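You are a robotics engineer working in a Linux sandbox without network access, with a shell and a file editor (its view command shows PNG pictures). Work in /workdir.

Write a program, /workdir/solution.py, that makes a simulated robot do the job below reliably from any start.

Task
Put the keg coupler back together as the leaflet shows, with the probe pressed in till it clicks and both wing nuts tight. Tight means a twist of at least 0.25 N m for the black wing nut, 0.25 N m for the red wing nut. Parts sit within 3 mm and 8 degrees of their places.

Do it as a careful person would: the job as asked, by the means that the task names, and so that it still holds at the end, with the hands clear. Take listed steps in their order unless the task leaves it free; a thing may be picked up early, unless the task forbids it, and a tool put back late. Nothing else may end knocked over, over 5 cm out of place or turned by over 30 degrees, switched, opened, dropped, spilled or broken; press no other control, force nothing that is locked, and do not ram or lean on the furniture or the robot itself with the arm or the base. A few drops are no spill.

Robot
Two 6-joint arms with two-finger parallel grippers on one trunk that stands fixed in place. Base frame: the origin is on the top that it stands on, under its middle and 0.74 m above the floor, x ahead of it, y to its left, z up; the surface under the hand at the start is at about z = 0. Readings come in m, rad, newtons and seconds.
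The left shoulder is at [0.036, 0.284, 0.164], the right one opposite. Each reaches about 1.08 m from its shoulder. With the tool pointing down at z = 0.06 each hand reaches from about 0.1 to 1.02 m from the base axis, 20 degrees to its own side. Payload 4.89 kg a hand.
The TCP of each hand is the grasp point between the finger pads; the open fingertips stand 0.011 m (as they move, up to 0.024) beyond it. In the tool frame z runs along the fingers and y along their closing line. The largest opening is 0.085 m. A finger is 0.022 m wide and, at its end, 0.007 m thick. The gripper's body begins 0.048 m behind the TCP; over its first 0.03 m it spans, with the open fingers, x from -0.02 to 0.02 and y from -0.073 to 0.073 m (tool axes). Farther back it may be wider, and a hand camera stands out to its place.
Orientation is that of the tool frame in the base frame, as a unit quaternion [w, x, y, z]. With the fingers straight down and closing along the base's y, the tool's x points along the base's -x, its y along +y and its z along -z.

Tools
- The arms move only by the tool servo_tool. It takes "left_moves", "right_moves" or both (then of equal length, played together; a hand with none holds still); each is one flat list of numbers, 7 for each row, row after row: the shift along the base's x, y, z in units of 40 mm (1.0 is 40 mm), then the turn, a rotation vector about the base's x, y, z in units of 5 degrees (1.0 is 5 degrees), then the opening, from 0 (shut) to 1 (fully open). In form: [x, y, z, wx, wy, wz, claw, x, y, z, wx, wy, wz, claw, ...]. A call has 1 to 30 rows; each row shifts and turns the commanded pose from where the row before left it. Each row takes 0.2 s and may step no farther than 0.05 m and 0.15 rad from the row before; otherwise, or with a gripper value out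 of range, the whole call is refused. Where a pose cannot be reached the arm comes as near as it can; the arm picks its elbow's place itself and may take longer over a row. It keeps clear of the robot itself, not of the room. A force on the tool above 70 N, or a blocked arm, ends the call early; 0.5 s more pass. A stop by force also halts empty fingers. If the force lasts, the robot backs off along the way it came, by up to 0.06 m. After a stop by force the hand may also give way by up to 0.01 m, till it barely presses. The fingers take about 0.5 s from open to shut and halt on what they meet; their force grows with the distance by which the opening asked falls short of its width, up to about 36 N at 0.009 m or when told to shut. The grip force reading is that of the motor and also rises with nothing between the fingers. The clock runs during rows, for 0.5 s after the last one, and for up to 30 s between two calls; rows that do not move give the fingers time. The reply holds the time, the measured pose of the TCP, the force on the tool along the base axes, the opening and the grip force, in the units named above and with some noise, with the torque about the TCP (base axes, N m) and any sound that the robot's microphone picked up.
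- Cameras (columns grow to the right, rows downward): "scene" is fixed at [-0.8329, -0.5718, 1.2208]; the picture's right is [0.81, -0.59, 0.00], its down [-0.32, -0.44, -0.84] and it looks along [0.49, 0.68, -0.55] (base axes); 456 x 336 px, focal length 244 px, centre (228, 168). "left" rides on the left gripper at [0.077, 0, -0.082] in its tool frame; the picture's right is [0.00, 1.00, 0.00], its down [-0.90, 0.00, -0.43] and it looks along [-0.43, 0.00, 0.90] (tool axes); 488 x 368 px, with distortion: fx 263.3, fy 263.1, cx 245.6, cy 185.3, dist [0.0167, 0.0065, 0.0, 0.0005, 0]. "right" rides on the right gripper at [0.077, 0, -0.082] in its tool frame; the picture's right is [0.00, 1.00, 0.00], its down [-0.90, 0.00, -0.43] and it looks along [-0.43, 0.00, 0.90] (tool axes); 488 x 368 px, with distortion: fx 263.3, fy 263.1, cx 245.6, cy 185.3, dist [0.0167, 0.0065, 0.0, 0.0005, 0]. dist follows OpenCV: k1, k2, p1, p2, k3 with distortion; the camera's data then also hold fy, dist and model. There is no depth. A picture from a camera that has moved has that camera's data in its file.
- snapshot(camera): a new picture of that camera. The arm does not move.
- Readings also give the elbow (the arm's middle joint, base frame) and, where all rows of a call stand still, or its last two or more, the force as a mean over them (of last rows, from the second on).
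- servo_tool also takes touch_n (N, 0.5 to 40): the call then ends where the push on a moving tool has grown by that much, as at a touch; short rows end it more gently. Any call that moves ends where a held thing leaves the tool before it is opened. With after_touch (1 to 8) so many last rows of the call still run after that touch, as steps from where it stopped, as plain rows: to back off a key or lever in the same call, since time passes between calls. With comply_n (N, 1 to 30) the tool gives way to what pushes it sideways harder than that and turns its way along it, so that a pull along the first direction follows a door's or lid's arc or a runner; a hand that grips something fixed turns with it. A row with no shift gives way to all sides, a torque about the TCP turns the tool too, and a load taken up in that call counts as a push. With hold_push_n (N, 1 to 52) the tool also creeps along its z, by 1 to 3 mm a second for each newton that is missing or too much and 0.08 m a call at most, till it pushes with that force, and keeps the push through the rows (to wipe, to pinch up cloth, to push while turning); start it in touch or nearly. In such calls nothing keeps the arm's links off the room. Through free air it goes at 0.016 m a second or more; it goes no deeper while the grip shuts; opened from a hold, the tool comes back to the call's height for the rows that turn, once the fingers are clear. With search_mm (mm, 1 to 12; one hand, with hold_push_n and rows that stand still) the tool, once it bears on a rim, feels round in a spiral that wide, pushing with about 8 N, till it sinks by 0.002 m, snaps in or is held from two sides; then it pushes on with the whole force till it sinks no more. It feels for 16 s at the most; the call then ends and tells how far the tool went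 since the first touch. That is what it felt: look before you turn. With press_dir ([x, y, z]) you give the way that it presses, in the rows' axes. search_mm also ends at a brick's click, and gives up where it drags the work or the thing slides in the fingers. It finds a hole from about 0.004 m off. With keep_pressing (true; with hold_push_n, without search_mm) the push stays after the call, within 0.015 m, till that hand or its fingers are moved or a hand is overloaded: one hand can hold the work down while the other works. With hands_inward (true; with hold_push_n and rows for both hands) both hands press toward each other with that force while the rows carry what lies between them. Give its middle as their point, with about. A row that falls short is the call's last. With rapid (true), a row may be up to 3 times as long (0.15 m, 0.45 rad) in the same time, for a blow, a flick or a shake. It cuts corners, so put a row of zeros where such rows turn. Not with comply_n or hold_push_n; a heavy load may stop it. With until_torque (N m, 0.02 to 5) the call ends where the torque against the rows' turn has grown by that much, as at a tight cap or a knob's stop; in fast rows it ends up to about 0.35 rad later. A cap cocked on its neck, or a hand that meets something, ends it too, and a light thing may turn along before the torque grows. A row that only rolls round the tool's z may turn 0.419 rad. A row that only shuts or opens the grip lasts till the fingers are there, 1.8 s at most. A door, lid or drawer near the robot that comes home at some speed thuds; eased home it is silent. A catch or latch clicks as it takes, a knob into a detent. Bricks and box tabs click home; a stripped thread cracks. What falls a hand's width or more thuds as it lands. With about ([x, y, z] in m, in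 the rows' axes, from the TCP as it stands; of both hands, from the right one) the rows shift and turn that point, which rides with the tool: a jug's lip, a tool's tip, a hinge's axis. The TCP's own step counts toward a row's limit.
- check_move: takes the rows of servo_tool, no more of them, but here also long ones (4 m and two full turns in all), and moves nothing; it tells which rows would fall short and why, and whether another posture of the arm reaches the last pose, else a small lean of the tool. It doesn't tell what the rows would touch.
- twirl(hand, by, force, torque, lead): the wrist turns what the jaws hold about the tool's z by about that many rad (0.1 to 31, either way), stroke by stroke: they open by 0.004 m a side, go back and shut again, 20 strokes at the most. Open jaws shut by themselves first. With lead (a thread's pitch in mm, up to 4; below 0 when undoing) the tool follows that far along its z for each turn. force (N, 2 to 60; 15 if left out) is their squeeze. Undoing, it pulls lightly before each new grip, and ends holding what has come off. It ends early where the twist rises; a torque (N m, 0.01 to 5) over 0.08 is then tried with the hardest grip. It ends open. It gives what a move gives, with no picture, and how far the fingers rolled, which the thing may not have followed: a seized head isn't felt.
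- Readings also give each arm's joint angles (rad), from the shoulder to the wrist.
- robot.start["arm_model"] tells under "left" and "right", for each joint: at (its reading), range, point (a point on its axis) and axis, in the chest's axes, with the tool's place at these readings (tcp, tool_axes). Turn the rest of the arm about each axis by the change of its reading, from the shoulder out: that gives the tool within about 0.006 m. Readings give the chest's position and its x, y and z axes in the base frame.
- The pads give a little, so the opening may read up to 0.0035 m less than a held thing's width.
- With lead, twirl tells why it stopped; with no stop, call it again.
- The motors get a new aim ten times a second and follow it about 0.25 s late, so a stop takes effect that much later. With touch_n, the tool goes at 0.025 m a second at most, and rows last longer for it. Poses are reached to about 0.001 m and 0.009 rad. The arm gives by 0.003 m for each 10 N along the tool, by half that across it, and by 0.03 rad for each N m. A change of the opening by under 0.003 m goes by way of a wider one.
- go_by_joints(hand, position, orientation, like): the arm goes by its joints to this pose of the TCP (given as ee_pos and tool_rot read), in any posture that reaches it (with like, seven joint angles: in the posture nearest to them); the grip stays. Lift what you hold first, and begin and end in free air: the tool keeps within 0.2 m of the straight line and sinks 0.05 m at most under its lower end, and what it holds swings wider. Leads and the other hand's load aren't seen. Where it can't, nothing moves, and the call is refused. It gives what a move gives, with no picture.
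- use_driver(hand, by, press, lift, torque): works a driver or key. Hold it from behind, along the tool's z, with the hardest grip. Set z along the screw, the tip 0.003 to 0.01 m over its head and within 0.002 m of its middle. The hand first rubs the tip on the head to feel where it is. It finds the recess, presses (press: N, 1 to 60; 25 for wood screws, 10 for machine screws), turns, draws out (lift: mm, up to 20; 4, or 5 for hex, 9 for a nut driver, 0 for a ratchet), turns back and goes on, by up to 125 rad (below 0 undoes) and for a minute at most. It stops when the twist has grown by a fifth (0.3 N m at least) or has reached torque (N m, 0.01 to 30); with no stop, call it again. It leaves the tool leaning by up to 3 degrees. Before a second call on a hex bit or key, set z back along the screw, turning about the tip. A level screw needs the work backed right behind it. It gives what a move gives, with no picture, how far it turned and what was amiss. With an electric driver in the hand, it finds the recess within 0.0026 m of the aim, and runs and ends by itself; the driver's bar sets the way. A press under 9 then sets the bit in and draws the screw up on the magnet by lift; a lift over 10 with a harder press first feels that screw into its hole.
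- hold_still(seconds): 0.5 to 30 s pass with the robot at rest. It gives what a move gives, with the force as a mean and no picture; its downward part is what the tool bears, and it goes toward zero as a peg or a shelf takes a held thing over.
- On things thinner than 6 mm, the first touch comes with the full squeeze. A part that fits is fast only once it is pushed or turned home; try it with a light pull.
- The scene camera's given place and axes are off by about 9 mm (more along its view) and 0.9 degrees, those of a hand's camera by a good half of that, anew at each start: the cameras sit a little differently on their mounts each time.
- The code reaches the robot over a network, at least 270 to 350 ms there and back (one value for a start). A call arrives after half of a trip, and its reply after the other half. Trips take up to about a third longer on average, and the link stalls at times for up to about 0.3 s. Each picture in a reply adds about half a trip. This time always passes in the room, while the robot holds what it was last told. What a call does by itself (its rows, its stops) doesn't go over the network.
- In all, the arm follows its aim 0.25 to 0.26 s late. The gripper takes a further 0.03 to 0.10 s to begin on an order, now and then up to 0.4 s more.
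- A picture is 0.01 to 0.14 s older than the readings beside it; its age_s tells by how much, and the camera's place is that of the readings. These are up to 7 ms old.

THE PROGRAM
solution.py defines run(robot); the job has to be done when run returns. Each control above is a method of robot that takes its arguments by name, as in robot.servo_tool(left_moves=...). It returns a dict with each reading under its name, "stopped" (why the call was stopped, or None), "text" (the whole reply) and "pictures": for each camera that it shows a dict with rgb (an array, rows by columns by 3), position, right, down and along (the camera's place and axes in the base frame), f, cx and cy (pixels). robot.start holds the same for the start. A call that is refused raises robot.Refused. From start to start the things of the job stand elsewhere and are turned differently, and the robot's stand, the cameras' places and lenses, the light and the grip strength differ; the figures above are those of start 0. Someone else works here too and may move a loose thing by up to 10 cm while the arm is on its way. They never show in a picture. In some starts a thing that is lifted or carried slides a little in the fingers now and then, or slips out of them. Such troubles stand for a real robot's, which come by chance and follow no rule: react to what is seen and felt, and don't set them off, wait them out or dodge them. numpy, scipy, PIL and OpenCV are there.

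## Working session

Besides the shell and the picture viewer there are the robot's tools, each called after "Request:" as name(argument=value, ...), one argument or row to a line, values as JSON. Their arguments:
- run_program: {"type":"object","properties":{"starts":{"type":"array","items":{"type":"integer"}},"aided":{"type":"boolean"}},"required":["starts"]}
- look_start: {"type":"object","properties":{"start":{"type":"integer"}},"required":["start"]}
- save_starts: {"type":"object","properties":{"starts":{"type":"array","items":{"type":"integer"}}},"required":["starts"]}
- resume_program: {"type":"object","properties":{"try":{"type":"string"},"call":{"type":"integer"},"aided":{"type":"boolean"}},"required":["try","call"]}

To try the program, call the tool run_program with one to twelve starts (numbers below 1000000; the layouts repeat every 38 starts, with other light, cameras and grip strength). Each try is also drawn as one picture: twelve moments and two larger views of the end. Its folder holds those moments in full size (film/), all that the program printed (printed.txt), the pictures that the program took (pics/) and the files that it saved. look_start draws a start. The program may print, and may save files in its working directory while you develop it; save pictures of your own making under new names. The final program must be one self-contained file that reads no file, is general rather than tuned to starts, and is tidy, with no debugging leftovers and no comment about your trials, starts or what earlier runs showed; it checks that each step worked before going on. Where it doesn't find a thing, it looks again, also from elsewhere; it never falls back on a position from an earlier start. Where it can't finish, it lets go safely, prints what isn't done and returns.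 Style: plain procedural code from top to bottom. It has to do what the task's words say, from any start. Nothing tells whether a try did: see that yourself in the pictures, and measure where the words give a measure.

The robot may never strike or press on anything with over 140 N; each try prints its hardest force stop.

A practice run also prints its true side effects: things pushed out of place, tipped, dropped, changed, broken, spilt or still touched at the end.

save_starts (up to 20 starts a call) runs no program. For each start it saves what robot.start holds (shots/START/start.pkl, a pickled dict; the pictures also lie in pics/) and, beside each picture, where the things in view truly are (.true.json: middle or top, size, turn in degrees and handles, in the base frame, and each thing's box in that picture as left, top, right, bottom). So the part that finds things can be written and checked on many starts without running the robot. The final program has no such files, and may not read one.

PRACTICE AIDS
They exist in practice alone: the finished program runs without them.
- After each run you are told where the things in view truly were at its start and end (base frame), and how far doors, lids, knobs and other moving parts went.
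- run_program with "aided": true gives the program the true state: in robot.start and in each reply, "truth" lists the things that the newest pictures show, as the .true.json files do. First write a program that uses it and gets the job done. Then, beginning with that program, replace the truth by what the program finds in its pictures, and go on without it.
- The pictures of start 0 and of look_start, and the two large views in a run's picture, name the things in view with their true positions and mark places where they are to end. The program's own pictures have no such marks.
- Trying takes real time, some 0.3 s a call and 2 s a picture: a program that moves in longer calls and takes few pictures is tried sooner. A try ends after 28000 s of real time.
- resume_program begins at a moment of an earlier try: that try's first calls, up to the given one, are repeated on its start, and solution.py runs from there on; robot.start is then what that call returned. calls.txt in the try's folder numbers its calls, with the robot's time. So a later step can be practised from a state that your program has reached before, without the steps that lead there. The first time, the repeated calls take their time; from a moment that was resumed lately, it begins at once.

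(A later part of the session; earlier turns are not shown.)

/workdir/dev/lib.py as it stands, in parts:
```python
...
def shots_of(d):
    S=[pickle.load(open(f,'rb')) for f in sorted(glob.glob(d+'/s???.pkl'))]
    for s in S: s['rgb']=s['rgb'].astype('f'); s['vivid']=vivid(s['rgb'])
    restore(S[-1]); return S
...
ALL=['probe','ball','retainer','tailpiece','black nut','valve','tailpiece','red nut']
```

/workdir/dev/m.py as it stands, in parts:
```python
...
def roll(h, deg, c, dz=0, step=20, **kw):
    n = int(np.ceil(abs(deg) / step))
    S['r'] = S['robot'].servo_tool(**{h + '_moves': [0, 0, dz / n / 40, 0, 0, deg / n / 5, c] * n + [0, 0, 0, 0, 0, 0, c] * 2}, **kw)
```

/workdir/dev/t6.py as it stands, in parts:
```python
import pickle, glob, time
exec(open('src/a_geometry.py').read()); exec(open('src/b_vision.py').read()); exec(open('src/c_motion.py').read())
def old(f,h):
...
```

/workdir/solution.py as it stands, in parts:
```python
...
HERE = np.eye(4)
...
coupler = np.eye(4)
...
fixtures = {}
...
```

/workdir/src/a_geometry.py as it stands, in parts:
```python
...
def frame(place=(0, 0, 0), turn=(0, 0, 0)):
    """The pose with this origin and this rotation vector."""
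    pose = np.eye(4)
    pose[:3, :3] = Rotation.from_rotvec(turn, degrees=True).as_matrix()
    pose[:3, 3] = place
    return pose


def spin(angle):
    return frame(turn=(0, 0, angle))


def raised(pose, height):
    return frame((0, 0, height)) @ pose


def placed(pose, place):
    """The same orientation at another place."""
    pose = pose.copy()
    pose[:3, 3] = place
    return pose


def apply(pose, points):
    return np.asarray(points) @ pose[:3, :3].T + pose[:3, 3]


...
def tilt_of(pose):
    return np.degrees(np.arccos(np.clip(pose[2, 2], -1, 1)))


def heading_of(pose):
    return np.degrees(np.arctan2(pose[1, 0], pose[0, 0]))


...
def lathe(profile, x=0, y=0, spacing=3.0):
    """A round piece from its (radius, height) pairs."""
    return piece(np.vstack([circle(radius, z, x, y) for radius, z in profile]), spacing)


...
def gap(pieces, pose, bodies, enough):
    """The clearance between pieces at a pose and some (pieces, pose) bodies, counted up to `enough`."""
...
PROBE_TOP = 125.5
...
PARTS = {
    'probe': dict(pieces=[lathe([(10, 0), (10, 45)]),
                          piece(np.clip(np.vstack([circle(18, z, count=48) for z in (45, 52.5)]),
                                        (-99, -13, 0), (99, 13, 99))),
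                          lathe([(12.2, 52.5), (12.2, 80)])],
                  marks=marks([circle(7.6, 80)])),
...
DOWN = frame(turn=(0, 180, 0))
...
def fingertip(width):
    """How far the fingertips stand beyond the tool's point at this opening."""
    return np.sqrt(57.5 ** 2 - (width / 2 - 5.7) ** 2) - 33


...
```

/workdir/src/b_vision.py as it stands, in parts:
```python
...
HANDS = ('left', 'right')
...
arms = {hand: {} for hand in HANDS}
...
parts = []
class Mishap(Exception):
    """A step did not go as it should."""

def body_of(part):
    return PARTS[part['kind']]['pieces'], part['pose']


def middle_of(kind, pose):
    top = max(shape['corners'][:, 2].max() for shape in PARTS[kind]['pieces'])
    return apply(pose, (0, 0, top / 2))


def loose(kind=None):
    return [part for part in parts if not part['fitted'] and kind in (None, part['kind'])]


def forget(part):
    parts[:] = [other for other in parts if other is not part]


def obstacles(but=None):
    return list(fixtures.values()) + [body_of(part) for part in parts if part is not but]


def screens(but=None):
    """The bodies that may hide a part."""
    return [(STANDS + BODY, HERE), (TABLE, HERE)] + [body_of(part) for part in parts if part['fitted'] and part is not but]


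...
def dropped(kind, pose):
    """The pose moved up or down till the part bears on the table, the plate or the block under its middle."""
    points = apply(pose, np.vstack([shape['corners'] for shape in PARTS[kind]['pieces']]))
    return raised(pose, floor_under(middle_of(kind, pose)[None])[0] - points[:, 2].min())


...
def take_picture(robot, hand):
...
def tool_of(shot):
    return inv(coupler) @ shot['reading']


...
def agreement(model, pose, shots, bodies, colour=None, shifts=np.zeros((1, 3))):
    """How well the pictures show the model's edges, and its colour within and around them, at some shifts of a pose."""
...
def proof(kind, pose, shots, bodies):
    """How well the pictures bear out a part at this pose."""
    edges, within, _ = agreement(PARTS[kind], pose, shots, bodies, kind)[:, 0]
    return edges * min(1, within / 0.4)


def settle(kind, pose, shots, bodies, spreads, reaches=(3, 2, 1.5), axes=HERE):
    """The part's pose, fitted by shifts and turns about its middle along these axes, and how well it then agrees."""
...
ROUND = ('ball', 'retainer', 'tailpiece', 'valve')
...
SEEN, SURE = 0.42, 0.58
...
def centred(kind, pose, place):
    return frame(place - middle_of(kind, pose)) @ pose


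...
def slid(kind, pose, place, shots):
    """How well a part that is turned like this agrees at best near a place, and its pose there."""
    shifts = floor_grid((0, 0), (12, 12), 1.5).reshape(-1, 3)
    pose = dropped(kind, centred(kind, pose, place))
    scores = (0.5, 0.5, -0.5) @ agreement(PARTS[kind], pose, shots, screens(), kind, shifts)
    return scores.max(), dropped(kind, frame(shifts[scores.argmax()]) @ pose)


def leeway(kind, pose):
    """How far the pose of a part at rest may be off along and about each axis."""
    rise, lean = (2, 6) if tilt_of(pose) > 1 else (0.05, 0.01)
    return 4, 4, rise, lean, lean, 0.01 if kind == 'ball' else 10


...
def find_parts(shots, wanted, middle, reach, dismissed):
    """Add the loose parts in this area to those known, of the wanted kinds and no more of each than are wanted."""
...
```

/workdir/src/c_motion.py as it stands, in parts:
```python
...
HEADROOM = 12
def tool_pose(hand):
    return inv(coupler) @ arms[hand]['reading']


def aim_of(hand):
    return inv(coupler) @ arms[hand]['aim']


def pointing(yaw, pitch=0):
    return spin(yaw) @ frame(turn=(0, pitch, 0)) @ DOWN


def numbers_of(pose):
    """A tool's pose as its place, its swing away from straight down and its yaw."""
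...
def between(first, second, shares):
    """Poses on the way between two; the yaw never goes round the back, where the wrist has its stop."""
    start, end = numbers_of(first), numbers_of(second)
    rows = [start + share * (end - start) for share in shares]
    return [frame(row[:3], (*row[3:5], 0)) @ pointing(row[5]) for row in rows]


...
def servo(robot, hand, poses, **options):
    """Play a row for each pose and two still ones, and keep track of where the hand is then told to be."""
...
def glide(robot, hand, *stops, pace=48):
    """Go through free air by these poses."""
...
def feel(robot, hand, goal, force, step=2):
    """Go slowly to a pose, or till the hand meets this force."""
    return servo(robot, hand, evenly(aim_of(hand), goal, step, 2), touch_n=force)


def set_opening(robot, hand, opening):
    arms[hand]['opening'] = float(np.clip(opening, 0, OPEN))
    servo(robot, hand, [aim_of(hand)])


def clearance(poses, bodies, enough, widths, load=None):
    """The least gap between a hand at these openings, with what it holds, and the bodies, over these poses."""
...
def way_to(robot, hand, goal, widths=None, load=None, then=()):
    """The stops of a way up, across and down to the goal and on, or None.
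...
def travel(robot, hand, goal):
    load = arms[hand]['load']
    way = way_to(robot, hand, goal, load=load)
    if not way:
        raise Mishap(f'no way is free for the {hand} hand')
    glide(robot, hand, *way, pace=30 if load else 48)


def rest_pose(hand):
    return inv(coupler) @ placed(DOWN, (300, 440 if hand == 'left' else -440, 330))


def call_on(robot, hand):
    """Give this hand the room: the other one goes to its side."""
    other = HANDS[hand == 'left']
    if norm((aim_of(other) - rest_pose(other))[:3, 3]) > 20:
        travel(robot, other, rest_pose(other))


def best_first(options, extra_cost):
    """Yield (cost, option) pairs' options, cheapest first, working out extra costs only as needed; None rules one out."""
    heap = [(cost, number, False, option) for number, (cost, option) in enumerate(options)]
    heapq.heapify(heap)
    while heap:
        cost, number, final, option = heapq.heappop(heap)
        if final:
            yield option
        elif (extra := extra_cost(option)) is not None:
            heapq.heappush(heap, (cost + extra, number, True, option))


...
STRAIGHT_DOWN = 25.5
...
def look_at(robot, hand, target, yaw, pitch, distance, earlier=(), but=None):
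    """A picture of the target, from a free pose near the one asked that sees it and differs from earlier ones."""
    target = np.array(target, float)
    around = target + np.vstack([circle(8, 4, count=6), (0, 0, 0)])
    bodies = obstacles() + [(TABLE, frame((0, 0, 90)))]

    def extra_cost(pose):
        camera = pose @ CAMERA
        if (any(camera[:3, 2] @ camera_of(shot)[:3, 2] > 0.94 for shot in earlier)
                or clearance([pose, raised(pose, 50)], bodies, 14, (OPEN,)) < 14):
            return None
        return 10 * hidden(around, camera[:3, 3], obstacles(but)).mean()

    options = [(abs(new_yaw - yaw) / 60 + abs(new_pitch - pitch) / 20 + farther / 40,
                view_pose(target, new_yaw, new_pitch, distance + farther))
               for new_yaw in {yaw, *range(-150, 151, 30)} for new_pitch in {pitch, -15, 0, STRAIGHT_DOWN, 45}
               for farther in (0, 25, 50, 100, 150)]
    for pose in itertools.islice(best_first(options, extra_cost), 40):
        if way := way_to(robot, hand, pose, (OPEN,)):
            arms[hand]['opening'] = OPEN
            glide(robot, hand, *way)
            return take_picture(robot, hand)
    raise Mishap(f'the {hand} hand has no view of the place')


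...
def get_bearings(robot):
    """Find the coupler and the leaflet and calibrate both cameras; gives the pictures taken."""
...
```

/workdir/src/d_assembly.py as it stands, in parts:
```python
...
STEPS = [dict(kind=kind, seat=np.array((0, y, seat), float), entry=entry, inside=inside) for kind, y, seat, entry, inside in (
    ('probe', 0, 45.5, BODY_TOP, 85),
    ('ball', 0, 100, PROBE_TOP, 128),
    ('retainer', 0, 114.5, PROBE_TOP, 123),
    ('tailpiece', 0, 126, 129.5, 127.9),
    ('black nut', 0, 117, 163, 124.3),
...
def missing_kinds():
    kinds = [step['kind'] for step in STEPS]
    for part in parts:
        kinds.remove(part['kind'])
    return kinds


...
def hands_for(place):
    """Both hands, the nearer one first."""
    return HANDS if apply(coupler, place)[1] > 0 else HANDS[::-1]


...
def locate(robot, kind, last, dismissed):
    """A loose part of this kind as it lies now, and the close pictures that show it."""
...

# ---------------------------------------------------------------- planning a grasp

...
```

```bash
cd /workdir && python - <<'E'
s=open('src/c_motion.py').read()
s=s.replace('''"""Yield (cost, option) pairs' options, cheapest first, working out extra costs only as needed; None rules one out."""''','''"""Yield (cost, option) pairs, cheapest first, working out extra costs only as needed; None rules an option out."""''')
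s=s.replace("            yield option\n","            yield cost, option\n")
s=s.replace("    for pose in itertools.islice(best_first(options, extra_cost), 40):","    for _, pose in itertools.islice(best_first(options, extra_cost), 25):")
s=s.replace("raise Mishap(f'the {hand} hand has no view of the place')","raise NoWay(f'the {hand} hand has no view of the place')")
s=s.replace("raise Mishap(f'no way is free for the {hand} hand')","raise NoWay(f'no way is free for the {hand} hand')")
s=s.replace('''def set_opening(''','''def roll(robot, hand, angle, step, **options):
    """Turn the hand about its own axis; the angle counts as seen from above."""
    count = int(np.ceil(abs(angle) / step))
    return servo(robot, hand, [aim_of(hand) @ spin(-angle * k / count) for k in range(1, count + 1)], **options)


def set_opening(''')
open('src/c_motion.py','w').write(s)
s=open('src/b_vision.py').read()
s=s.replace('''def body_of(part):''','''class NoWay(Mishap):
    """A hand cannot get to where it should."""


def body_of(part):''')
open('src/b_vision.py','w').write(s)

s=open('src/d_assembly.py').read()
s=s[:s.index("# ---------------------------------------------------------------- planning a grasp")]
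s+='''# ---------------------------------------------------------------- picking up

# For each part: the height at which it is held, its width there, how far the fingertips reach past that point,
# and, where it matters, the turns of the hand against the part that suit this grip.
NUT_GRIPS = [(11, 34, 6, (0, -15, 15, -30, 30)), (18, 58, 6, (90,))]
GRIPS = {'probe': [(68, 24.4, 10, None)], 'ball': [(6, 12, 4, None)], 'retainer': [(13, 21, 4.5, None)],
         'tailpiece': [(22, 10.4, 7, None)], 'valve': [(18.5, 21, 4.5, None)],
         'black nut': NUT_GRIPS, 'red nut': NUT_GRIPS}
PITCHES = (-25, -15, 0, 15, 25, 35, 45, 52)
HOVER = frame((0, 0, -40))
SQUEEZE = 9


def wrapped(angle):
    return (angle + 180) % 360 - 180


def awkwardness(yaw, pitch):
    return (yaw / 110) ** 2 + abs(pitch) / 20


def upright_pitch(load):
    """The hand's pitch at which what it holds stands upright."""
    return np.degrees(np.arctan2(load['pose'][0, 2], -load['pose'][2, 2]))


def upward(pose):
    return [raised(pose, height) for height in range(0, 130, 16)]


def room_cost(poses, bodies, load):
    """What a tight spot costs the hand, or None where it has no room. The first pose may come close to the floor."""
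    widths = load['width'], load['opening']
    if clearance(poses[:1], bodies, 0.7, widths) < 0.7:
        return None
    room = clearance([raised(pose, 6) for pose in poses], bodies, 6, widths)
    if room < 1.2 or clearance([raised(poses[-1], 250)], bodies, HEADROOM + 2, widths) < HEADROOM + 2:
        return None
    return (6 - room) ** 2 / 5


def seatings(step, load, bodies):
    """(cost, tool pose) pairs that stand the load on its seat and leave the hand room, the best first."""
    upright, pitch = inv(load['pose']), upright_pitch(load)
    if abs(pitch) > 66:
        return iter(())
    yaw = numbers_of(upright)[5]
    headings = (90, -90) if step['kind'] == 'probe' else np.arange(-150, 151, 30) - yaw
    lift = 5 if step['kind'] == 'probe' else max(0, step['inside'] - step['seat'][2] - 2)
    options = [(awkwardness(wrapped(yaw + heading), pitch), placed(spin(heading), step['seat']) @ upright)
               for heading in headings]
    return best_first(options, lambda tool: room_cost(upward(raised(tool, lift)), bodies, load))


def grasps(step, part):
    """Ways to take a part, the best first. Each has the tool's pose and the load that the hand then holds."""
    kind, pose = part['kind'], part['pose']
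    bodies = obstacles(part)
    options = []
    for height, width, reach, turns in GRIPS[kind]:
        if 8 < tilt_of(pose) < 172:
            base, turns = np.degrees(np.arctan2(pose[1, 2], pose[0, 2])), (0,)
        else:
            base = heading_of(pose) if turns else 0
        for turn, half, pitch in itertools.product(turns or range(0, 180, 15), (0, 180), PITCHES):
            yaw = wrapped(base + turn + half)
            tool = placed(pointing(yaw, pitch), apply(pose, (0, 0, height)))
            held = inv(tool) @ (centred(kind, tool @ DOWN, tool[:3, 3]) if kind == 'ball' else pose)
            lean = upright_pitch(dict(pose=held))
            regrasp = 5 + abs(lean - np.clip(lean, PITCHES[0], PITCHES[-1])) / 12
            least = min(regrasp, abs(lean) / 20 if abs(lean) <= 66 else np.inf)
            for side, depth, margin in itertools.product((0, -3.5, 3.5, -7, 7), {reach, 2.5, 8}, (6, 3.5)):
                shift = np.array((side, 0, depth - fingertip(width)))
                cost = (awkwardness(yaw, pitch) + least + abs(side) / 5 + abs(depth - reach) / 2 + (6 - margin) / 3
                        + (abs(turn) / 30 if turns else 0))
                load = dict(kind=kind, pose=placed(held, held[:3, 3] - shift), height=height, width=width,
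                            opening=width + 2 * margin)
                options.append((cost, dict(tool=placed(tool, apply(tool, shift)), load=load, turn=(yaw, pitch),
                                           least=least, regrasp=regrasp)))

    def extra_cost(grasp):
        tool, load = grasp['tool'], grasp['load']
        astray = [tool @ frame((x, 0, 1.2)) for x in (-1.2, 1.2)]
        if clearance(astray, [body_of(part)], 0.2, (load['width'] + 1.5, load['opening'])) < 0.2:
            return None
        back = [tool, *between(tool, tool @ HOVER, [0.5]), *upward(tool @ HOVER)]
        here = room_cost(back, bodies, load)
        if here is None or any(gap(PARTS[kind]['pieces'], pose @ load['pose'], bodies, 0) < -1.5 for pose in back[1:]):
            return None
        there, _ = next(seatings(step, load, bodies), (np.inf, None))
        return here + min(there, grasp['regrasp']) - grasp['least']

    return (grasp for _, grasp in best_first(options, extra_cost))


def reach_for(robot, step, part):
    """Bring a hand over a part, set to grasp it; gives the hand and the grasp."""
    for hand in hands_for(part['pose'][:3, 3]):
        call_on(robot, hand)
        refused = set()
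        for grasp in grasps(step, part):
            if grasp['turn'] not in refused:
                load = grasp['load']
                widths = round(arms[hand]['width']), load['opening']
                if way := way_to(robot, hand, grasp['tool'] @ HOVER, widths, then=[grasp['tool']]):
                    arms[hand]['opening'] = load['opening']
                    glide(robot, hand, *way)
                    return hand, grasp
                refused.add(grasp['turn'])
                if len(refused) > 25:
                    break
    raise NoWay(f'no hand can get at the {part["kind"]}')


def holds(hand):
    load = arms[hand]['load']
    return bool(load) and abs(arms[hand]['width'] + 0.5 - load['width']) < 3.5


def shut_on(robot, hand, width):
    for opening in (width + 2, width - 2, width - SQUEEZE):
        set_opening(robot, hand, opening)


def squared(pose, height):
    """A part's pose in the hand once the pads have centred and squared it at this height."""
    point, axis = apply(pose, (0, 0, height)), pose[:3, 2]
    turn = np.degrees(np.cross(axis, axis * (1, 0, 1) / norm(axis[::2])))
    return frame(point * (1, 0, 1), turn) @ frame(-point) @ pose


def pick_up(robot, step, part, shots):
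    """Take a loose part; gives the hand that then holds it."""
    kind = part['kind']
    hand, grasp = reach_for(robot, step, part)
    shot = take_picture(robot, hand)
    pose, _ = settle(kind, part['pose'], shots + [shot], screens(part), leeway(kind, part['pose']))
    if proof(kind, pose, [shot], screens(part)) < 0.6 * SEEN:
        raise Mishap(f'the {kind} is no longer where it was')
    tool = frame(middle_of(kind, pose) - middle_of(kind, part['pose'])) @ grasp['tool']
    if feel(robot, hand, tool, 6, step=4)['stopped']:
        if norm((tool_pose(hand) - tool)[:3, 3]) > 3:
            raise Mishap(f'the fingers met something on their way to the {kind}')
        glide(robot, hand, tool_pose(hand) @ frame((0, 0, -0.7)))
    load = grasp['load']
    held = inv(tool_pose(hand)) @ tool @ load['pose'] if kind == 'ball' else inv(tool_pose(hand)) @ pose
    shut_on(robot, hand, load['width'])
    arms[hand]['load'] = dict(load, pose=squared(held, load['height']))
    if not holds(hand):
        raise Mishap(f'the fingers missed the {kind}')
    forget(part)
    glide(robot, hand, raised(aim_of(hand), 2), aim_of(hand) @ HOVER, pace=15)
    return hand


# ---------------------------------------------------------------- putting down and putting in

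FREE_SPOT = [lathe([(60, 1), (60, 30)], spacing=10)]


def regard_load(robot, hand):
    """Look how the part now sits in the hand, in which it may have slid."""
    shot = take_picture(robot, hand)
    load, tool = arms[hand]['load'], tool_of(shot)
    kind = load['kind']
    if not holds(hand):
        raise Mishap(f'the {kind} has slipped out')
    spreads = 0.8, 0.3, 2, 0.3, 0.01 if kind == 'ball' else 2, 0.01 if kind in ROUND else 5
    fits = []
    for slide in (0, -2.5, -5, -7.5, -10, -12.5, 2.5, 5):
        fits.append(settle(kind, raised(tool @ load['pose'], slide), [shot], screens(), spreads, (4, 3, 2, 1.5),
                           spin(numbers_of(tool)[5])))
        if fits[-1][1] > SURE:
            break
    pose, score = max(fits, key=lambda fit: fit[1])
    if score < 0.6 * SEEN:
        raise Mishap(f'the {kind} sits askew in the hand')
    load['pose'] = inv(tool) @ pose


def release(robot, hand):
    """Let go of the load and draw back; gives the pose in which it was left."""
    load = arms[hand]['load']
    pose = tool_pose(hand) @ load['pose']
    set_opening(robot, hand, load['opening'])
    arms[hand]['load'] = None
    glide(robot, hand, raised(aim_of(hand), 40), pace=20)
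    return pose


def set_down(robot, hand):
    """Put the load on a free spot of the table, as nearly upright as the hand can."""
    load = arms[hand]['load']
    kind, bodies = load['kind'], obstacles()
    options = []
    for x, y, yaw, pitch in itertools.product((140, 190, 240), (-240, -160, 160, 240), (0, -60, 60, -120, 120),
                                              (*PITCHES, upright_pitch(load))):
        spot = apply(inv(coupler), (x, y, 0))
        pose = dropped(kind, centred(kind, pointing(yaw, pitch) @ load['pose'], spot))
        cost = tilt_of(pose) / 8 + awkwardness(yaw, pitch) / 2 + norm((spot - aim_of(hand)[:3, 3])[:2]) / 150
        options.append((cost, (spot, pose @ inv(load['pose']))))

    def extra_cost(option):
        spot, tool = option
        return room_cost(upward(tool), bodies, load) if gap(FREE_SPOT, frame(spot), bodies, 0) >= 0 else None

    for _, (_, tool) in itertools.islice(best_first(options, extra_cost), 25):
        if way := way_to(robot, hand, raised(tool, 20), load=load, then=[tool]):
            glide(robot, hand, *way, pace=30)
            feel(robot, hand, raised(tool, -8), 3)
            parts.append(dict(kind=kind, pose=release(robot, hand), fitted=False))
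            return
    raise NoWay(f'there is no free spot for the {kind}')


def foot_height(hand):
    return (tool_pose(hand) @ arms[hand]['load']['pose'])[2, 3]


def over_seat(hand, step, height):
    """The tool's pose that holds the load upright over its seat with its foot at this height."""
    held = arms[hand]['load']['pose']
    heading = heading_of(aim_of(hand) @ held)
    if step['kind'] == 'probe':
        heading = 90 * np.sign(heading)
    return placed(spin(heading), (*step['seat'][:2], height)) @ inv(held)


def put_in(robot, hand, step):
    """Carry the load to its seat and lower it till it is in; gives the pose in which it was let go."""
    load = arms[hand]['load']
    kind, high = step['kind'], step['entry'] + 22
    for _, tool in seatings(step, load, obstacles()):
        if way := way_to(robot, hand, raised(tool, high - step['seat'][2]), load=load, then=[tool]):
            glide(robot, hand, *way, pace=30)
            break
    else:
        raise NoWay(f'the {kind} cannot be put in as it is held')
    for _ in range(3):
        regard_load(robot, hand)
        glide(robot, hand, over_seat(hand, step, step['entry'] + 6), pace=10)
        lowest = step['inside'] - 2 if kind == 'probe' else step['seat'][2] - 3
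        feel(robot, hand, over_seat(hand, step, lowest), 3, step=1.5)
        if holds(hand) and foot_height(hand) > step['inside']:
            servo(robot, hand, [aim_of(hand)], hold_push_n=6, search_mm=4, press_dir=[0, 0, -1])
        if holds(hand) and foot_height(hand) <= step['inside']:
            if kind == 'probe':
                feel(robot, hand, over_seat(hand, step, step['seat'][2] + 2), 20, step=3)
            return release(robot, hand)
        glide(robot, hand, raised(aim_of(hand), high - foot_height(hand)), pace=10)
    raise Mishap(f'the {kind} does not go in')


def seen_on_seat(step, pose, shots):
    """The pose of a part that should be on or over its seat, fitted from this one, and how well it shows."""
    kind = step['kind']
    pose = placed(spin(heading_of(pose)), (*step['seat'][:2], pose[2, 3]))
    if kind not in ROUND:
        pose = max((pose @ spin(turn) for turn in range(0, 180, 5)),
                   key=lambda pose: agreement(PARTS[kind], pose, shots, screens())[0, 0])
    return settle(kind, pose, shots, screens(), (0.5, 0.5, 3, 3, 3, 0.01 if kind in ROUND else 10), (5, 3, 2, 1.5))


def press_probe(robot, hand):
    """Press on the probe's top with the fingertips till it clicks."""
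    opening = 10
    tool = placed(pointing(numbers_of(aim_of(hand))[5]), (0, 0, PROBE_TOP + fingertip(opening)))
    arms[hand]['opening'] = opening
    glide(robot, hand, raised(tool, 45), raised(tool, 20), pace=20)
    text = feel(robot, hand, raised(tool, -12), 28)['text']
    proud = tool_pose(hand)[2, 3] - tool[2, 3]
    glide(robot, hand, raised(tool, 45), pace=20)


# ---------------------------------------------------------------- screwing a nut down

NUT_WIDTH = 34
NUT_OPENING = 43
TIGHT = 0.55


def nut_grip(nut, yaw):
    return placed(pointing(yaw), (*nut['seat'][:2], nut['pose'][2, 3] + 6 + fingertip(NUT_WIDTH)))


def plan_stroke(nut):
    """The yaws at which the longest free clockwise stroke begins and ends, with the fingers between the wings."""
    bodies = obstacles(nut)
    yaws = np.arange(105, -106, -3)
    free = [clearance([nut_grip(nut, yaw)], bodies, 2, (NUT_WIDTH,)) >= 2
            and clearance(upward(nut_grip(nut, yaw))[:3], bodies, 1, (NUT_WIDTH, NUT_OPENING)) >= 1 for yaw in yaws]
    strokes = []
    for first, yaw in enumerate(yaws):
        askew = abs(wrapped(2 * (yaw - heading_of(nut['pose'])))) / 2
        count = (free[first:] + [False]).index(False)
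        if askew <= 30 and count > 1:
            strokes.append((3 * count - 0.5 * askew, yaw, yaws[first + count - 1]))
    if not strokes:
        raise Mishap(f'there is no room to turn the {nut["kind"]}')
    return max(strokes)[1:]


def stroke(robot, hand, nut):
    """Grip the nut, turn it as far as the hand can or till it is tight, and let go; gives the twist reached."""
    start, end = plan_stroke(nut)
    arms[hand]['opening'] = NUT_OPENING
    if abs(turn := start - numbers_of(aim_of(hand))[5]) > 10:
        roll(robot, hand, turn, 20)
    glide(robot, hand, raised(nut_grip(nut, start), 22), pace=20)
    if feel(robot, hand, nut_grip(nut, start), 8, step=5)['stopped']:
        raise Mishap(f'the fingers met the {nut["kind"]}')
    set_opening(robot, hand, NUT_WIDTH - SQUEEZE)
    twist = 0
    if roll(robot, hand, end - start, 15, hold_push_n=5, until_torque=0.25)['stopped']:
        while (twist := max(twist, abs(arms[hand]['twist']))) < TIGHT and (left := numbers_of(aim_of(hand))[5] - end) > 2:
            roll(robot, hand, -min(left, 3 + 25 * (TIGHT - abs(arms[hand]['twist']))), 6)
        if twist > 0.1:
            roll(robot, hand, 25 * abs(arms[hand]['twist']) + 0.1, 8)
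    set_opening(robot, hand, NUT_OPENING)
    glide(robot, hand, raised(nut_grip(nut, numbers_of(aim_of(hand))[5]), 25), pace=20)
    return twist


def screw_down(robot, hand, step, nut):
    twists = []
    glide(robot, hand, raised(nut_grip(nut, numbers_of(aim_of(hand))[5]), 45), pace=20)
    for _ in range(24):
        nut['pose'], score = seen_on_seat(step, nut['pose'], [take_picture(robot, hand)])
        if max(twists, default=0) >= TIGHT or sum(twist > 0.32 for twist in twists) > 2:
            return
        twists.append(stroke(robot, hand, nut))
    raise Mishap(f'the {step["kind"]} does not get tight')


# ---------------------------------------------------------------- the job

def fit(robot, step, dismissed):
    """Do one step of the leaflet."""
    kind = step['kind']
    part, shots = locate(robot, kind, step.get('last', step['seat']) * (1, 1, 0), dismissed)
    hand = pick_up(robot, step, part, shots)
    pose = put_in(robot, hand, step)
    if kind == 'probe':
        seen_on_seat(step, pose, [take_picture(robot, hand)])
        press_probe(robot, hand)
    if kind.endswith('nut'):
        part = dict(kind=kind, pose=pose, seat=step['seat'], fitted=False)
        screw_down(robot, hand, step, part)
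        pose = part['pose']
    else:
        pose = placed(spin(heading_of(pose)), step['seat'])
        shot = look_at(robot, hand, step['seat'] + (0, 0, 10), 0, STRAIGHT_DOWN, 150) if kind == 'ball' else take_picture(robot, hand)
        seen_on_seat(step, pose, [shot])
    parts.append(dict(kind=kind, pose=pose, fitted=True))


def free_hands(robot):
    """Put down whatever is held, or else let go and draw back."""
    for hand in HANDS:
        if holds(hand):
            set_down(robot, hand)
        elif tool_pose(hand)[2, 3] < 200 or arms[hand]['load']:
            arms[hand]['load'] = None
            set_opening(robot, hand, arms[hand]['width'] + 8)
            glide(robot, hand, aim_of(hand) @ HOVER, pace=20)


def run(robot):
    shots = get_bearings(robot)
    dismissed = []
    find_parts(shots, missing_kinds(), apply(inv(coupler), (260, 0, 0))[:2], (290, 520), dismissed)
    for step in STEPS:
        for _ in range(5):
            try:
                fit(robot, step, dismissed)
                break
            except Mishap as mishap:
                print(mishap)
                free_hands(robot)
        else:
            break
    for hand in HANDS:
        travel(robot, hand, rest_pose(hand))
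'''
open('src/d_assembly.py','w').write(s)
E
python - <<'E'
import pickle,glob
s=pickle.load(open('/workdir/runs/019_start3/s020.pkl','rb')); print(s['truth'][:2])
E
cat runs/019_start3/pics/$(ls runs/019_start3/pics | grep true | head -1) 2>/dev/null | head -30
```

```text
[{'name': 'check ball', 'centre': [0.382, -0.098, 0.006], 'size': [0.012, 0.012, 0.012], 'yaw': 161.0, 'tilt': 0, 'foot_top_z': [0.0, 0.012]}, {'name': 'gas check valve', 'centre': [0.201, 0.06, 0.011], 'size': [0.021, 0.021, 0.021], 'yaw': -97.0, 'tilt': 0, 'foot_top_z': [0.0, 0.021]}]
```

```bash
cd /workdir && cat > dev/hook.py <<'E'


# ---- development hook
import pickle as _pk, time as _tm, inspect as _in, re as _re
np.set_printoptions(suppress=True, linewidth=200)
_NAMES = {'check ball': 'ball', 'ball retainer': 'retainer', 'brass tailpiece': 'tailpiece', 'gas check valve': 'valve', 'black wing nut': 'black nut', 'red wing nut': 'red nut', 'coupler probe': 'probe'}
_state = dict(n=0, t0=_tm.time(), clock=0, truth=None)
def _log(*a):
    with open('log.txt', 'a') as f: print('%4.0f' % _state['clock'], *a, file=f)
def _vs(kind, pose):
    m = middle_of(kind, pose); c = [(apply(inv(coupler), np.array(t['centre']) * 1000), t) for t in _state['truth'] or [] if _NAMES.get(t['name']) == kind]
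    o = 'mid %s T%.0f Y%.0f' % (m.round(1), tilt_of(pose), heading_of(pose))
    if c:
        p, t = min(c, key=lambda r: norm(r[0] - m)); o += ' err %s true T%d Y%d' % ((m - p).round(1), t['tilt'], t['yaw'])
    return o
_take = take_picture
def take_picture(robot, hand):
    class R:
        hold_still = robot.hold_still
        def snapshot(self, camera):
            r = robot.snapshot(camera=camera); _state['truth'] = r.get('truth'); return r
    shot = _take(R(), hand)
    shot['n'] = _state['n']; shot['truth'] = _state.get('truth'); _state['n'] += 1
    shot['by'] = [f.function for f in _in.stack(0)[1:7]]
    _pk.dump(dict(shot, rgb=shot['rgb'].astype('u1'), vivid=None, arms=arms, coupler=coupler, parts=parts, leaflet=fixtures.get('leaflet')), open('s%03d.pkl' % shot['n'], 'wb'))
    return shot
_note = note
def note(reply):
    _note(reply)
    _state['clock'] = reply['clock']; _state['reply'] = reply
def _wrap(name, after):
    f = globals()[name]
    def g(*a, **k):
        try: r = f(*a, **k)
        except Mishap as e:
            if not getattr(e, 'seen', 0): e.seen = 1; _log('MISHAP in', name, ':', e, 's%d' % (_state['n'] - 1))
            raise
        m = after(r, *a, **k)
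        if m: _log(name, m)
        return r
    globals()[name] = g
def _foot(hand):
    return ' foot %s' % (tool_pose(hand) @ arms[hand]['load']['pose'])[:3, 3].round(1) if arms[hand]['load'] else ' tcp %s' % tool_pose(hand)[:3, 3].round(1)
def _servo(r, robot, hand, poses, **o):
    heard = _re.findall(r'heard: [^\n]*', r['text'])
    if heard or 'search_mm' in o or ('touch_n' in o and (r['stopped'] or arms[hand]['load'])) or (r['stopped'] and 'until_torque' not in o):
        return '%s %s%s F%s w%.1f %s' % (list(o.values()), str(r['stopped'])[:150], _foot(hand), arms[hand]['force'].round(0), arms[hand]['width'], heard) + (' TEXT ' + r['text'][:300].replace('\n', '/') if 'search_mm' in o and not r['stopped'] else '')
_wrap('servo', _servo)
_wrap('get_bearings', lambda r, robot: '%s real %d' % (coupler[:2, 3].round(2), _tm.time() - _state['t0']))
_wrap('locate', lambda r, robot, kind, *a: '%s s%d %.2f %s known %d real %d' % (kind, _state['n'] - 1, r[0]['score'], _vs(kind, r[0]['pose']), len(parts), _tm.time() - _state['t0']))
_wrap('reach_for', lambda r, robot, step, part: '%s yaw %.0f pitch %d open %d held %s' % (r[0], *r[1]['turn'], r[1]['load']['opening'], apply(r[1]['load']['pose'], (0, 0, r[1]['load']['height'])).round(1)))
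_wrap('pick_up', lambda r, *a: 'w%.1f held %s' % (arms[r]['width'], arms[r]['load']['pose'][:3, 3].round(1)))
_settle = settle
def settle(*a, **k):
    r = _settle(*a, **k); _state['score'] = r[1]; return r
_wrap('regard_load', lambda r, robot, hand: 's%d %.2f held %s yaw %.0f %s' % (_state['n'] - 1, _state['score'], arms[hand]['load']['pose'][:3, 3].round(1), numbers_of(tool_pose(hand))[5], _vs(arms[hand]['load']['kind'], tool_pose(hand) @ arms[hand]['load']['pose'])))
_wrap('seen_on_seat', lambda r, step, *a: 's%d %.2f foot %.1f %s' % (_state['n'] - 1, r[1], r[0][2, 3], _vs(step['kind'], r[0])))
_wrap('plan_stroke', lambda r, *a: _state.update(stroke=r))
_wrap('stroke', lambda r, robot, hand, nut: '%d..%d ended %.0f twist %.2f' % (*_state['stroke'], numbers_of(aim_of(hand))[5], r))
_wrap('set_down', lambda r, *a: _vs(parts[-1]['kind'], parts[-1]['pose']))
for _n in ('put_in', 'press_probe', 'screw_down', 'fit', 'free_hands'): _wrap(_n, lambda *a: None)
_wrap('run', lambda *a: 'END real %d' % (_tm.time() - _state['t0']))
E
cat > b.sh <<'E'
#!/bin/bash
cd /workdir; cat src/[a-z]_*.py dev/hook.py "$@" > solution.py && python -c "import solution"
E
chmod +x b.sh; ./b.sh && cat > dev/t20.py <<'E'
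exec(open('dev/lib.py').read())
for d in sys.argv[1:]:
    S=shots_of(d); sv=[x for x in S if 'get_bearings' in x['by']]; parts[:]=[]; coupler[2,3]=0
    find_parts(sv,ALL,apply(inv(coupler),(260,0,0))[:2],(290,520),[])
    for step in STEPS:
        if not loose(step['kind']): print('no',step['kind']); continue
        part=loose(step['kind'])[0]; t=time.time(); g=next(grasps(step,part),None); t=time.time()-t
        if g:
            c,tool=next(seatings(step,g['load'],obstacles(part)),(None,HERE))
            print(d[-7:],step['kind'],part['pose'][:3,3].round(),'T%d'%tilt_of(part['pose']),'%.1fs'%t,np.round(g['turn']),g['load']['opening'],apply(g['load']['pose'],(0,0,g['load']['height'])).round(1),'seat',c and round(c,1),numbers_of(tool)[3:].round())
        else: print(d,step['kind'],'NO GRASP',t)
        forget(part); parts.append(dict(kind=step['kind'],pose=placed(spin(90 if step['kind']=='probe' else 0),step['seat']),fitted=True))
E
export OMP_NUM_THREADS=1; python dev/t20.py runs/019_start{5,17} > /tmp/a.txt & python dev/t20.py runs/018_start8 runs/019_start9 > /tmp/b.txt; wait; cat /tmp/a.txt /tmp/b.txt
```

```text
_start5 probe [  98. -246.    0.] T0 0.1s [0 0] 36.4 [ 0.  -0.  14.1] seat 0.0 [-0.  0. 10.]
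_start5 ball [ -52. -335.   -0.] T0 0.1s [0 0] 24 [ 0.   0.  20.5] seat 0.0 [0. 0. 0.]
_start5 retainer [  51. -159.    0.] T0 0.1s [0 0] 33 [-0.   0.  19.8] seat 0.0 [ 0. -0.  0.]
_start5 tailpiece [ -4. 134.   0.] T0 0.2s [90  0] 22.4 [-0.   0.  17.5] seat 0.0 [-0. -0.  0.]
_start5 black nut [-143.  -24.    0.] T0 0.1s [55.  0.] 46 [-0.  -0.  17.4] seat 0.0 [-0.  0.  0.]
_start5 valve [22. 68.  5.] T0 1.3s [ 0 15] 33 [ 7.   0.  19.8] seat 0.7 [ 0. 15.  0.]
_start5 tailpiece [  36. -349.    0.] T0 0.2s [0 0] 22.4 [ 3.5  0.  17.5] seat 0.0 [ 0. -0.  0.]
_start5 red nut [91. 22. -0.] T0 0.4s [-34.  15.] 46 [-0.   0.  17.4] seat 0.8 [-8. 13. 30.]
start17 probe [-240.   -8.    0.] T0 0.2s [60  0] 36.4 [-0.   0.  14.1] seat 0.1 [-0.  0. 28.]
start17 ball [-95. -64.  -0.] T0 0.1s [0 0] 24 [ 0.   0.  20.5] seat 0.0 [0. 0. 0.]
start17 retainer [98. -5.  0.] T0 0.2s [30  0] 33 [ 3.5 -0.  19.8] seat 0.0 [-0. -0.  0.]
start17 tailpiece [-182.  -84.   -0.] T0 0.1s [0 0] 22.4 [-0.   0.  17.5] seat 0.0 [ 0. -0.  0.]
start17 black nut [ 108. -260.   -0.] T0 0.1s [32.  0.] 46 [-0.   0.  17.4] seat 0.0 [ 0.  0. -0.]
start17 valve [67.  8.  6.] T73 0.3s [-75.  45.] 33 [-7.  -0.  21.8] seat 1.4 [ -0. -29.   0.]
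start17 tailpiece [-88.  14.   0.] T0 0.1s [15  0] 22.4 [-0.   0.  17.5] seat 0.0 [-0. -0.  0.]
start17 red nut [-125.  179.   -0.] T0 0.1s [61.  0.] 46 [ 0.   0.  17.4] seat 0.3 [  0.   0. -60.]
_start8 probe [-111.   -0.   -0.] T0 0.2s [-30   0] 36.4 [ 0.   0.  14.1] seat 0.1 [ 0. -0. 34.]
_start8 ball [ -32. -273.   -0.] T0 0.3s [0 0] 24 [-7.   0.  20.5] seat 0.0 [0. 0. 0.]
_start8 retainer [-146. -107.   -0.] T0 0.1s [0 0] 33 [-0.   0.  19.8] seat 0.0 [ 0. -0.  0.]
_start8 tailpiece [  79. -203.   -0.] T0 0.1s [0 0] 22.4 [-0.   0.  17.5] seat 0.0 [ 0. -0.  0.]
_start8 black nut [  84. -121.   -0.] T0 0.1s [-60.   0.] 46 [-0.   0.  17.4] seat 0.0 [ 0. -0.  0.]
_start8 valve [-114.  191.    0.] T0 0.1s [0 0] 33 [-0.   0.  19.8] seat 0.0 [ 0. -0.  0.]
no tailpiece
_start8 red nut [73. 11.  0.] T0 0.6s [-28.   0.] 46 [ 0.  -0.  17.4] seat 0.3 [  0.   0. -60.]
_start9 probe [ 188. -350.    0.] T0 0.3s [30  0] 36.4 [-0.  -0.  14.1] seat 0.0 [  0.   0. -18.]
_start9 ball [ -35. -297.   -0.] T0 0.3s [0 0] 24 [-3.5  0.  20.5] seat 0.0 [0. 0. 0.]
_start9 retainer [-115.  -22.    0.] T0 0.3s [ 0 15] 33 [-0.   0.  19.8] seat 0.7 [ 0. 15.  0.]
_start9 tailpiece [-76. -31.   0.] T0 0.1s [0 0] 22.4 [-0.   0.  17.5] seat 0.0 [ 0. -0.  0.]
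_start9 black nut [92. 89. -0.] T0 0.1s [-77.   0.] 46 [-0.  -0.  17.4] seat 0.0 [-0.  0. -0.]
_start9 valve [-153.   29.    0.] T0 1.2s [-60 -15] 33 [-0.   0.  19.8] seat 0.8 [  0. -15.  -0.]
_start9 tailpiece [ 61. -70.   0.] T0 0.1s [0 0] 22.4 [-0.   0.  17.5] seat 0.0 [ 0. -0.  0.]
_start9 red nut [-78. 171.   0.] T0 0.2s [-9.  0.] 46 [ 0.   0.  17.4] seat 0.3 [ -0.   0. -60.]
```

Request:
run_program(
  starts=[1,2,3,7],
  aided=true,
)

```text
start 1: the program crashed; ended at 10 s after 5 calls; force stops 0; side effects: none; picture: runs/020_start1/film.png
truly, at the start (base frame, m): ball retainer middle [0.412, -0.303, 0.008], turned 118.0 degrees; brass tailpiece middle [0.387, -0.387, 0.018], turned -180.0 degrees; gas check valve middle [0.39, 0.159, 0.011], turned -170.0 degrees; coupler probe middle [0.12, -0.077, 0.04], turned 117.0 degrees; leaflet middle [0.617, -0.046, 0.133], turned -91.0 degrees
truly, at the end (base frame, m): check ball middle [0.268, -0.239, 0.006], turned -107.0 degrees; ball retainer middle [0.412, -0.303, 0.008], turned 118.0 degrees; brass tailpiece middle [0.387, -0.387, 0.018], turned -180.0 degrees; gas check valve middle [0.39, 0.159, 0.011], turned -170.0 degrees; coupler probe middle [0.12, -0.077, 0.04], turned 117.0 degrees
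Traceback (most recent call last):
  File "solution.py", line 1443, in g
    try: r = f(*a, **k)
             ~^^^^^^^^^
  File "solution.py", line 1395, in run
    shots = get_bearings(robot)
  File "solution.py", line 1443, in g
    try: r = f(*a, **k)
             ~^^^^^^^^^
  File "solution.py", line 929, in get_bearings
    shots = overview(robot, FIRST_VIEWS)
  File "solution.py", line 918, in overview
    shots.append(take_picture(robot, hand))
                 ~~~~~~~~~~~~^^^^^^^^^^^^^
  File "solution.py", line 1431, in take_picture
    shot = _take(R(), hand)
  File "solution.py", line 329, in take_picture
    note(robot.hold_still(seconds=0.5))
         ~~~~~~~~~~~~~~~~^^^^^^^^^^^^^
TypeError: Robot.__getattr__.<locals>.call() takes 0 positional arguments but 1 was given

start 2: the program crashed; ended at 12 s after 6 calls; force stops 0; side effects: none; picture: runs/020_start2/film.png
truly, at the start (base frame, m): brass tailpiece middle [0.379, -0.41, 0.018], turned -21.0 degrees; coupler probe middle [0.354, -0.237, 0.04], turned 28.0 degrees; red wing nut middle [0.433, -0.045, 0.012], turned -167.0 degrees; leaflet middle [0.603, -0.074, 0.133], turned -87.0 degrees
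truly, at the end (base frame, m): check ball middle [0.263, -0.257, 0.006], turned 140.0 degrees; ball retainer middle [0.212, -0.243, 0.008], turned 154.0 degrees; brass tailpiece middle [0.379, -0.41, 0.018], turned -21.0 degrees; coupler probe middle [0.354, -0.237, 0.04], turned 28.0 degrees; red wing nut middle [0.433, -0.045, 0.012], turned -167.0 degrees
Traceback (most recent call last):
  File "solution.py", line 1443, in g
    try: r = f(*a, **k)
             ~^^^^^^^^^
  File "solution.py", line 1395, in run
    shots = get_bearings(robot)
  File "solution.py", line 1443, in g
    try: r = f(*a, **k)
             ~^^^^^^^^^
  File "solution.py", line 929, in get_bearings
    shots = overview(robot, FIRST_VIEWS)
  File "solution.py", line 918, in overview
    shots.append(take_picture(robot, hand))
                 ~~~~~~~~~~~~^^^^^^^^^^^^^
  File "solution.py", line 1431, in take_picture
    shot = _take(R(), hand)
  File "solution.py", line 329, in take_picture
    note(robot.hold_still(seconds=0.5))
         ~~~~~~~~~~~~~~~~^^^^^^^^^^^^^
TypeError: Robot.__getattr__.<locals>.call() takes 0 positional arguments but 1 was given

start 3: the program crashed; ended at 10 s after 5 calls; force stops 0; side effects: none; picture: runs/020_start3/film.png
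truly, at the start (base frame, m): red wing nut middle [0.402, 0.052, 0.012], turned -45.0 degrees; leaflet middle [0.582, -0.043, 0.133], turned -97.0 degrees; spirit level middle [0.85, 0.0, 0.046], turned 90.0 degrees
truly, at the end (base frame, m): check ball middle [0.382, -0.098, 0.006], turned 161.0 degrees; ball retainer middle [0.247, -0.299, 0.008], turned 161.0 degrees; brass tailpiece middle [0.278, -0.171, 0.018], turned -14.0 degrees; red wing nut middle [0.402, 0.052, 0.012], turned -45.0 degrees
Traceback (most recent call last):
  File "solution.py", line 1443, in g
    try: r = f(*a, **k)
             ~^^^^^^^^^
  File "solution.py", line 1395, in run
    shots = get_bearings(robot)
  File "solution.py", line 1443, in g
    try: r = f(*a, **k)
             ~^^^^^^^^^
  File "solution.py", line 929, in get_bearings
    shots = overview(robot, FIRST_VIEWS)
  File "solution.py", line 918, in overview
    shots.append(take_picture(robot, hand))
                 ~~~~~~~~~~~~^^^^^^^^^^^^^
  File "solution.py", line 1431, in take_picture
    shot = _take(R(), hand)
  File "solution.py", line 329, in take_picture
    note(robot.hold_still(seconds=0.5))
         ~~~~~~~~~~~~~~~~^^^^^^^^^^^^^
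TypeError: Robot.__getattr__.<locals>.call() takes 0 positional arguments but 1 was given

start 7: the program crashed; ended at 12 s after 6 calls; force stops 0; side effects: none; picture: runs/020_start7/film.png
truly, at the start (base frame, m): brass tailpiece middle [0.398, 0.004, 0.018], turned -20.0 degrees; black wing nut middle [0.402, 0.129, 0.012], turned -160.0 degrees; leaflet middle [0.572, 0.07, 0.133], turned -94.0 degrees
truly, at the end (base frame, m): check ball middle [0.231, -0.201, 0.006], turned 48.0 degrees; ball retainer middle [0.357, -0.068, 0.008], turned 151.0 degrees; coupler probe middle [0.356, -0.286, 0.04], turned 148.0 degrees; black wing nut middle [0.402, 0.129, 0.012], turned -160.0 degrees; red wing nut middle [0.223, -0.081, 0.012], turned 40.0 degrees; leaflet middle [0.572, 0.07, 0.133], turned -94.0 degrees
Traceback (most recent call last):
  File "solution.py", line 1443, in g
    try: r = f(*a, **k)
             ~^^^^^^^^^
  File "solution.py", line 1395, in run
    shots = get_bearings(robot)
  File "solution.py", line 1443, in g
    try: r = f(*a, **k)
             ~^^^^^^^^^
  File "solution.py", line 929, in get_bearings
    shots = overview(robot, FIRST_VIEWS)
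  File "solution.py", line 918, in overview
    shots.append(take_picture(robot, hand))
                 ~~~~~~~~~~~~^^^^^^^^^^^^^
  File "solution.py", line 1431, in take_picture
    shot = _take(R(), hand)
  File "solution.py", line 329, in take_picture
    note(robot.hold_still(seconds=0.5))
         ~~~~~~~~~~~~~~~~^^^^^^^^^^^^^
TypeError: Robot.__getattr__.<locals>.call() takes 0 positional arguments but 1 was given
```

```bash
cd /workdir && sed -i 's/        hold_still = robot.hold_still/        hold_still = staticmethod(robot.hold_still)/' dev/hook.py && ./b.sh
```

```text
(no output)
```

Request:
run_program(
  starts=[1,3,7],
  aided=true,
)

```text
start 1: the program ran to its end; ended at 419 s after 232 calls; force stops 0; side effects: none; picture: runs/021_start1/film.png
truly, at the start (base frame, m): ball retainer middle [0.412, -0.303, 0.008], turned 118.0 degrees; brass tailpiece middle [0.387, -0.387, 0.018], turned -180.0 degrees; gas check valve middle [0.39, 0.159, 0.011], turned -170.0 degrees; coupler probe middle [0.12, -0.077, 0.04], turned 117.0 degrees; leaflet middle [0.617, -0.046, 0.133], turned -91.0 degrees
truly, at the end (base frame, m): check ball middle [0.189, -0.159, 0.006], turned -108.0 degrees; ball retainer middle [0.412, -0.303, 0.008], turned 118.0 degrees; brass tailpiece middle [0.387, -0.387, 0.018], turned -180.0 degrees; gas check valve middle [0.39, 0.159, 0.011], turned -170.0 degrees; brass tailpiece middle [0.235, 0.156, 0.018], turned 33.0 degrees; coupler probe middle [0.315, -0.01, 0.086], turned 93.0 degrees; black wing nut middle [0.195, 0.039, 0.012], turned -16.0 degrees; red wing nut middle [0.094, -0.148, 0.012], turned 106.0 degrees
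the ball sits askew in the hand
the ball sits askew in the hand
the ball sits askew in the hand
the ball sits askew in the hand
the ball sits askew in the hand

start 3: the program ran to its end; ended at 426 s after 232 calls; force stops 0; side effects: none; picture: runs/021_start3/film.png
truly, at the start (base frame, m): red wing nut middle [0.402, 0.052, 0.012], turned -45.0 degrees; leaflet middle [0.582, -0.043, 0.133], turned -97.0 degrees; spirit level middle [0.85, 0.0, 0.046], turned 90.0 degrees
truly, at the end (base frame, m): check ball middle [0.189, -0.16, 0.006], turned 161.0 degrees; ball retainer middle [0.247, -0.299, 0.008], turned 161.0 degrees; brass tailpiece middle [0.278, -0.171, 0.018], turned -14.0 degrees; gas check valve middle [0.201, 0.06, 0.011], turned -97.0 degrees; coupler probe middle [0.315, -0.01, 0.086], turned -90.0 degrees; black wing nut middle [0.175, -0.065, 0.012], turned 142.0 degrees; red wing nut middle [0.402, 0.052, 0.012], turned -45.0 degrees
the ball sits askew in the hand
the ball sits askew in the hand
the ball sits askew in the hand
the ball sits askew in the hand
the ball sits askew in the hand

start 7: the program ran to its end; ended at 3572 s after 3171 calls; force stops 0; side effects: none; picture: runs/021_start7/film.png
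truly, at the start (base frame, m): brass tailpiece middle [0.398, 0.004, 0.018], turned -20.0 degrees; black wing nut middle [0.402, 0.129, 0.012], turned -160.0 degrees; leaflet middle [0.572, 0.07, 0.133], turned -94.0 degrees
truly, at the end (base frame, m): 
there is no room to turn the red nut
the red nut is nowhere to be seen
the red nut is nowhere to be seen
the red nut is nowhere to be seen
the red nut is nowhere to be seen
```

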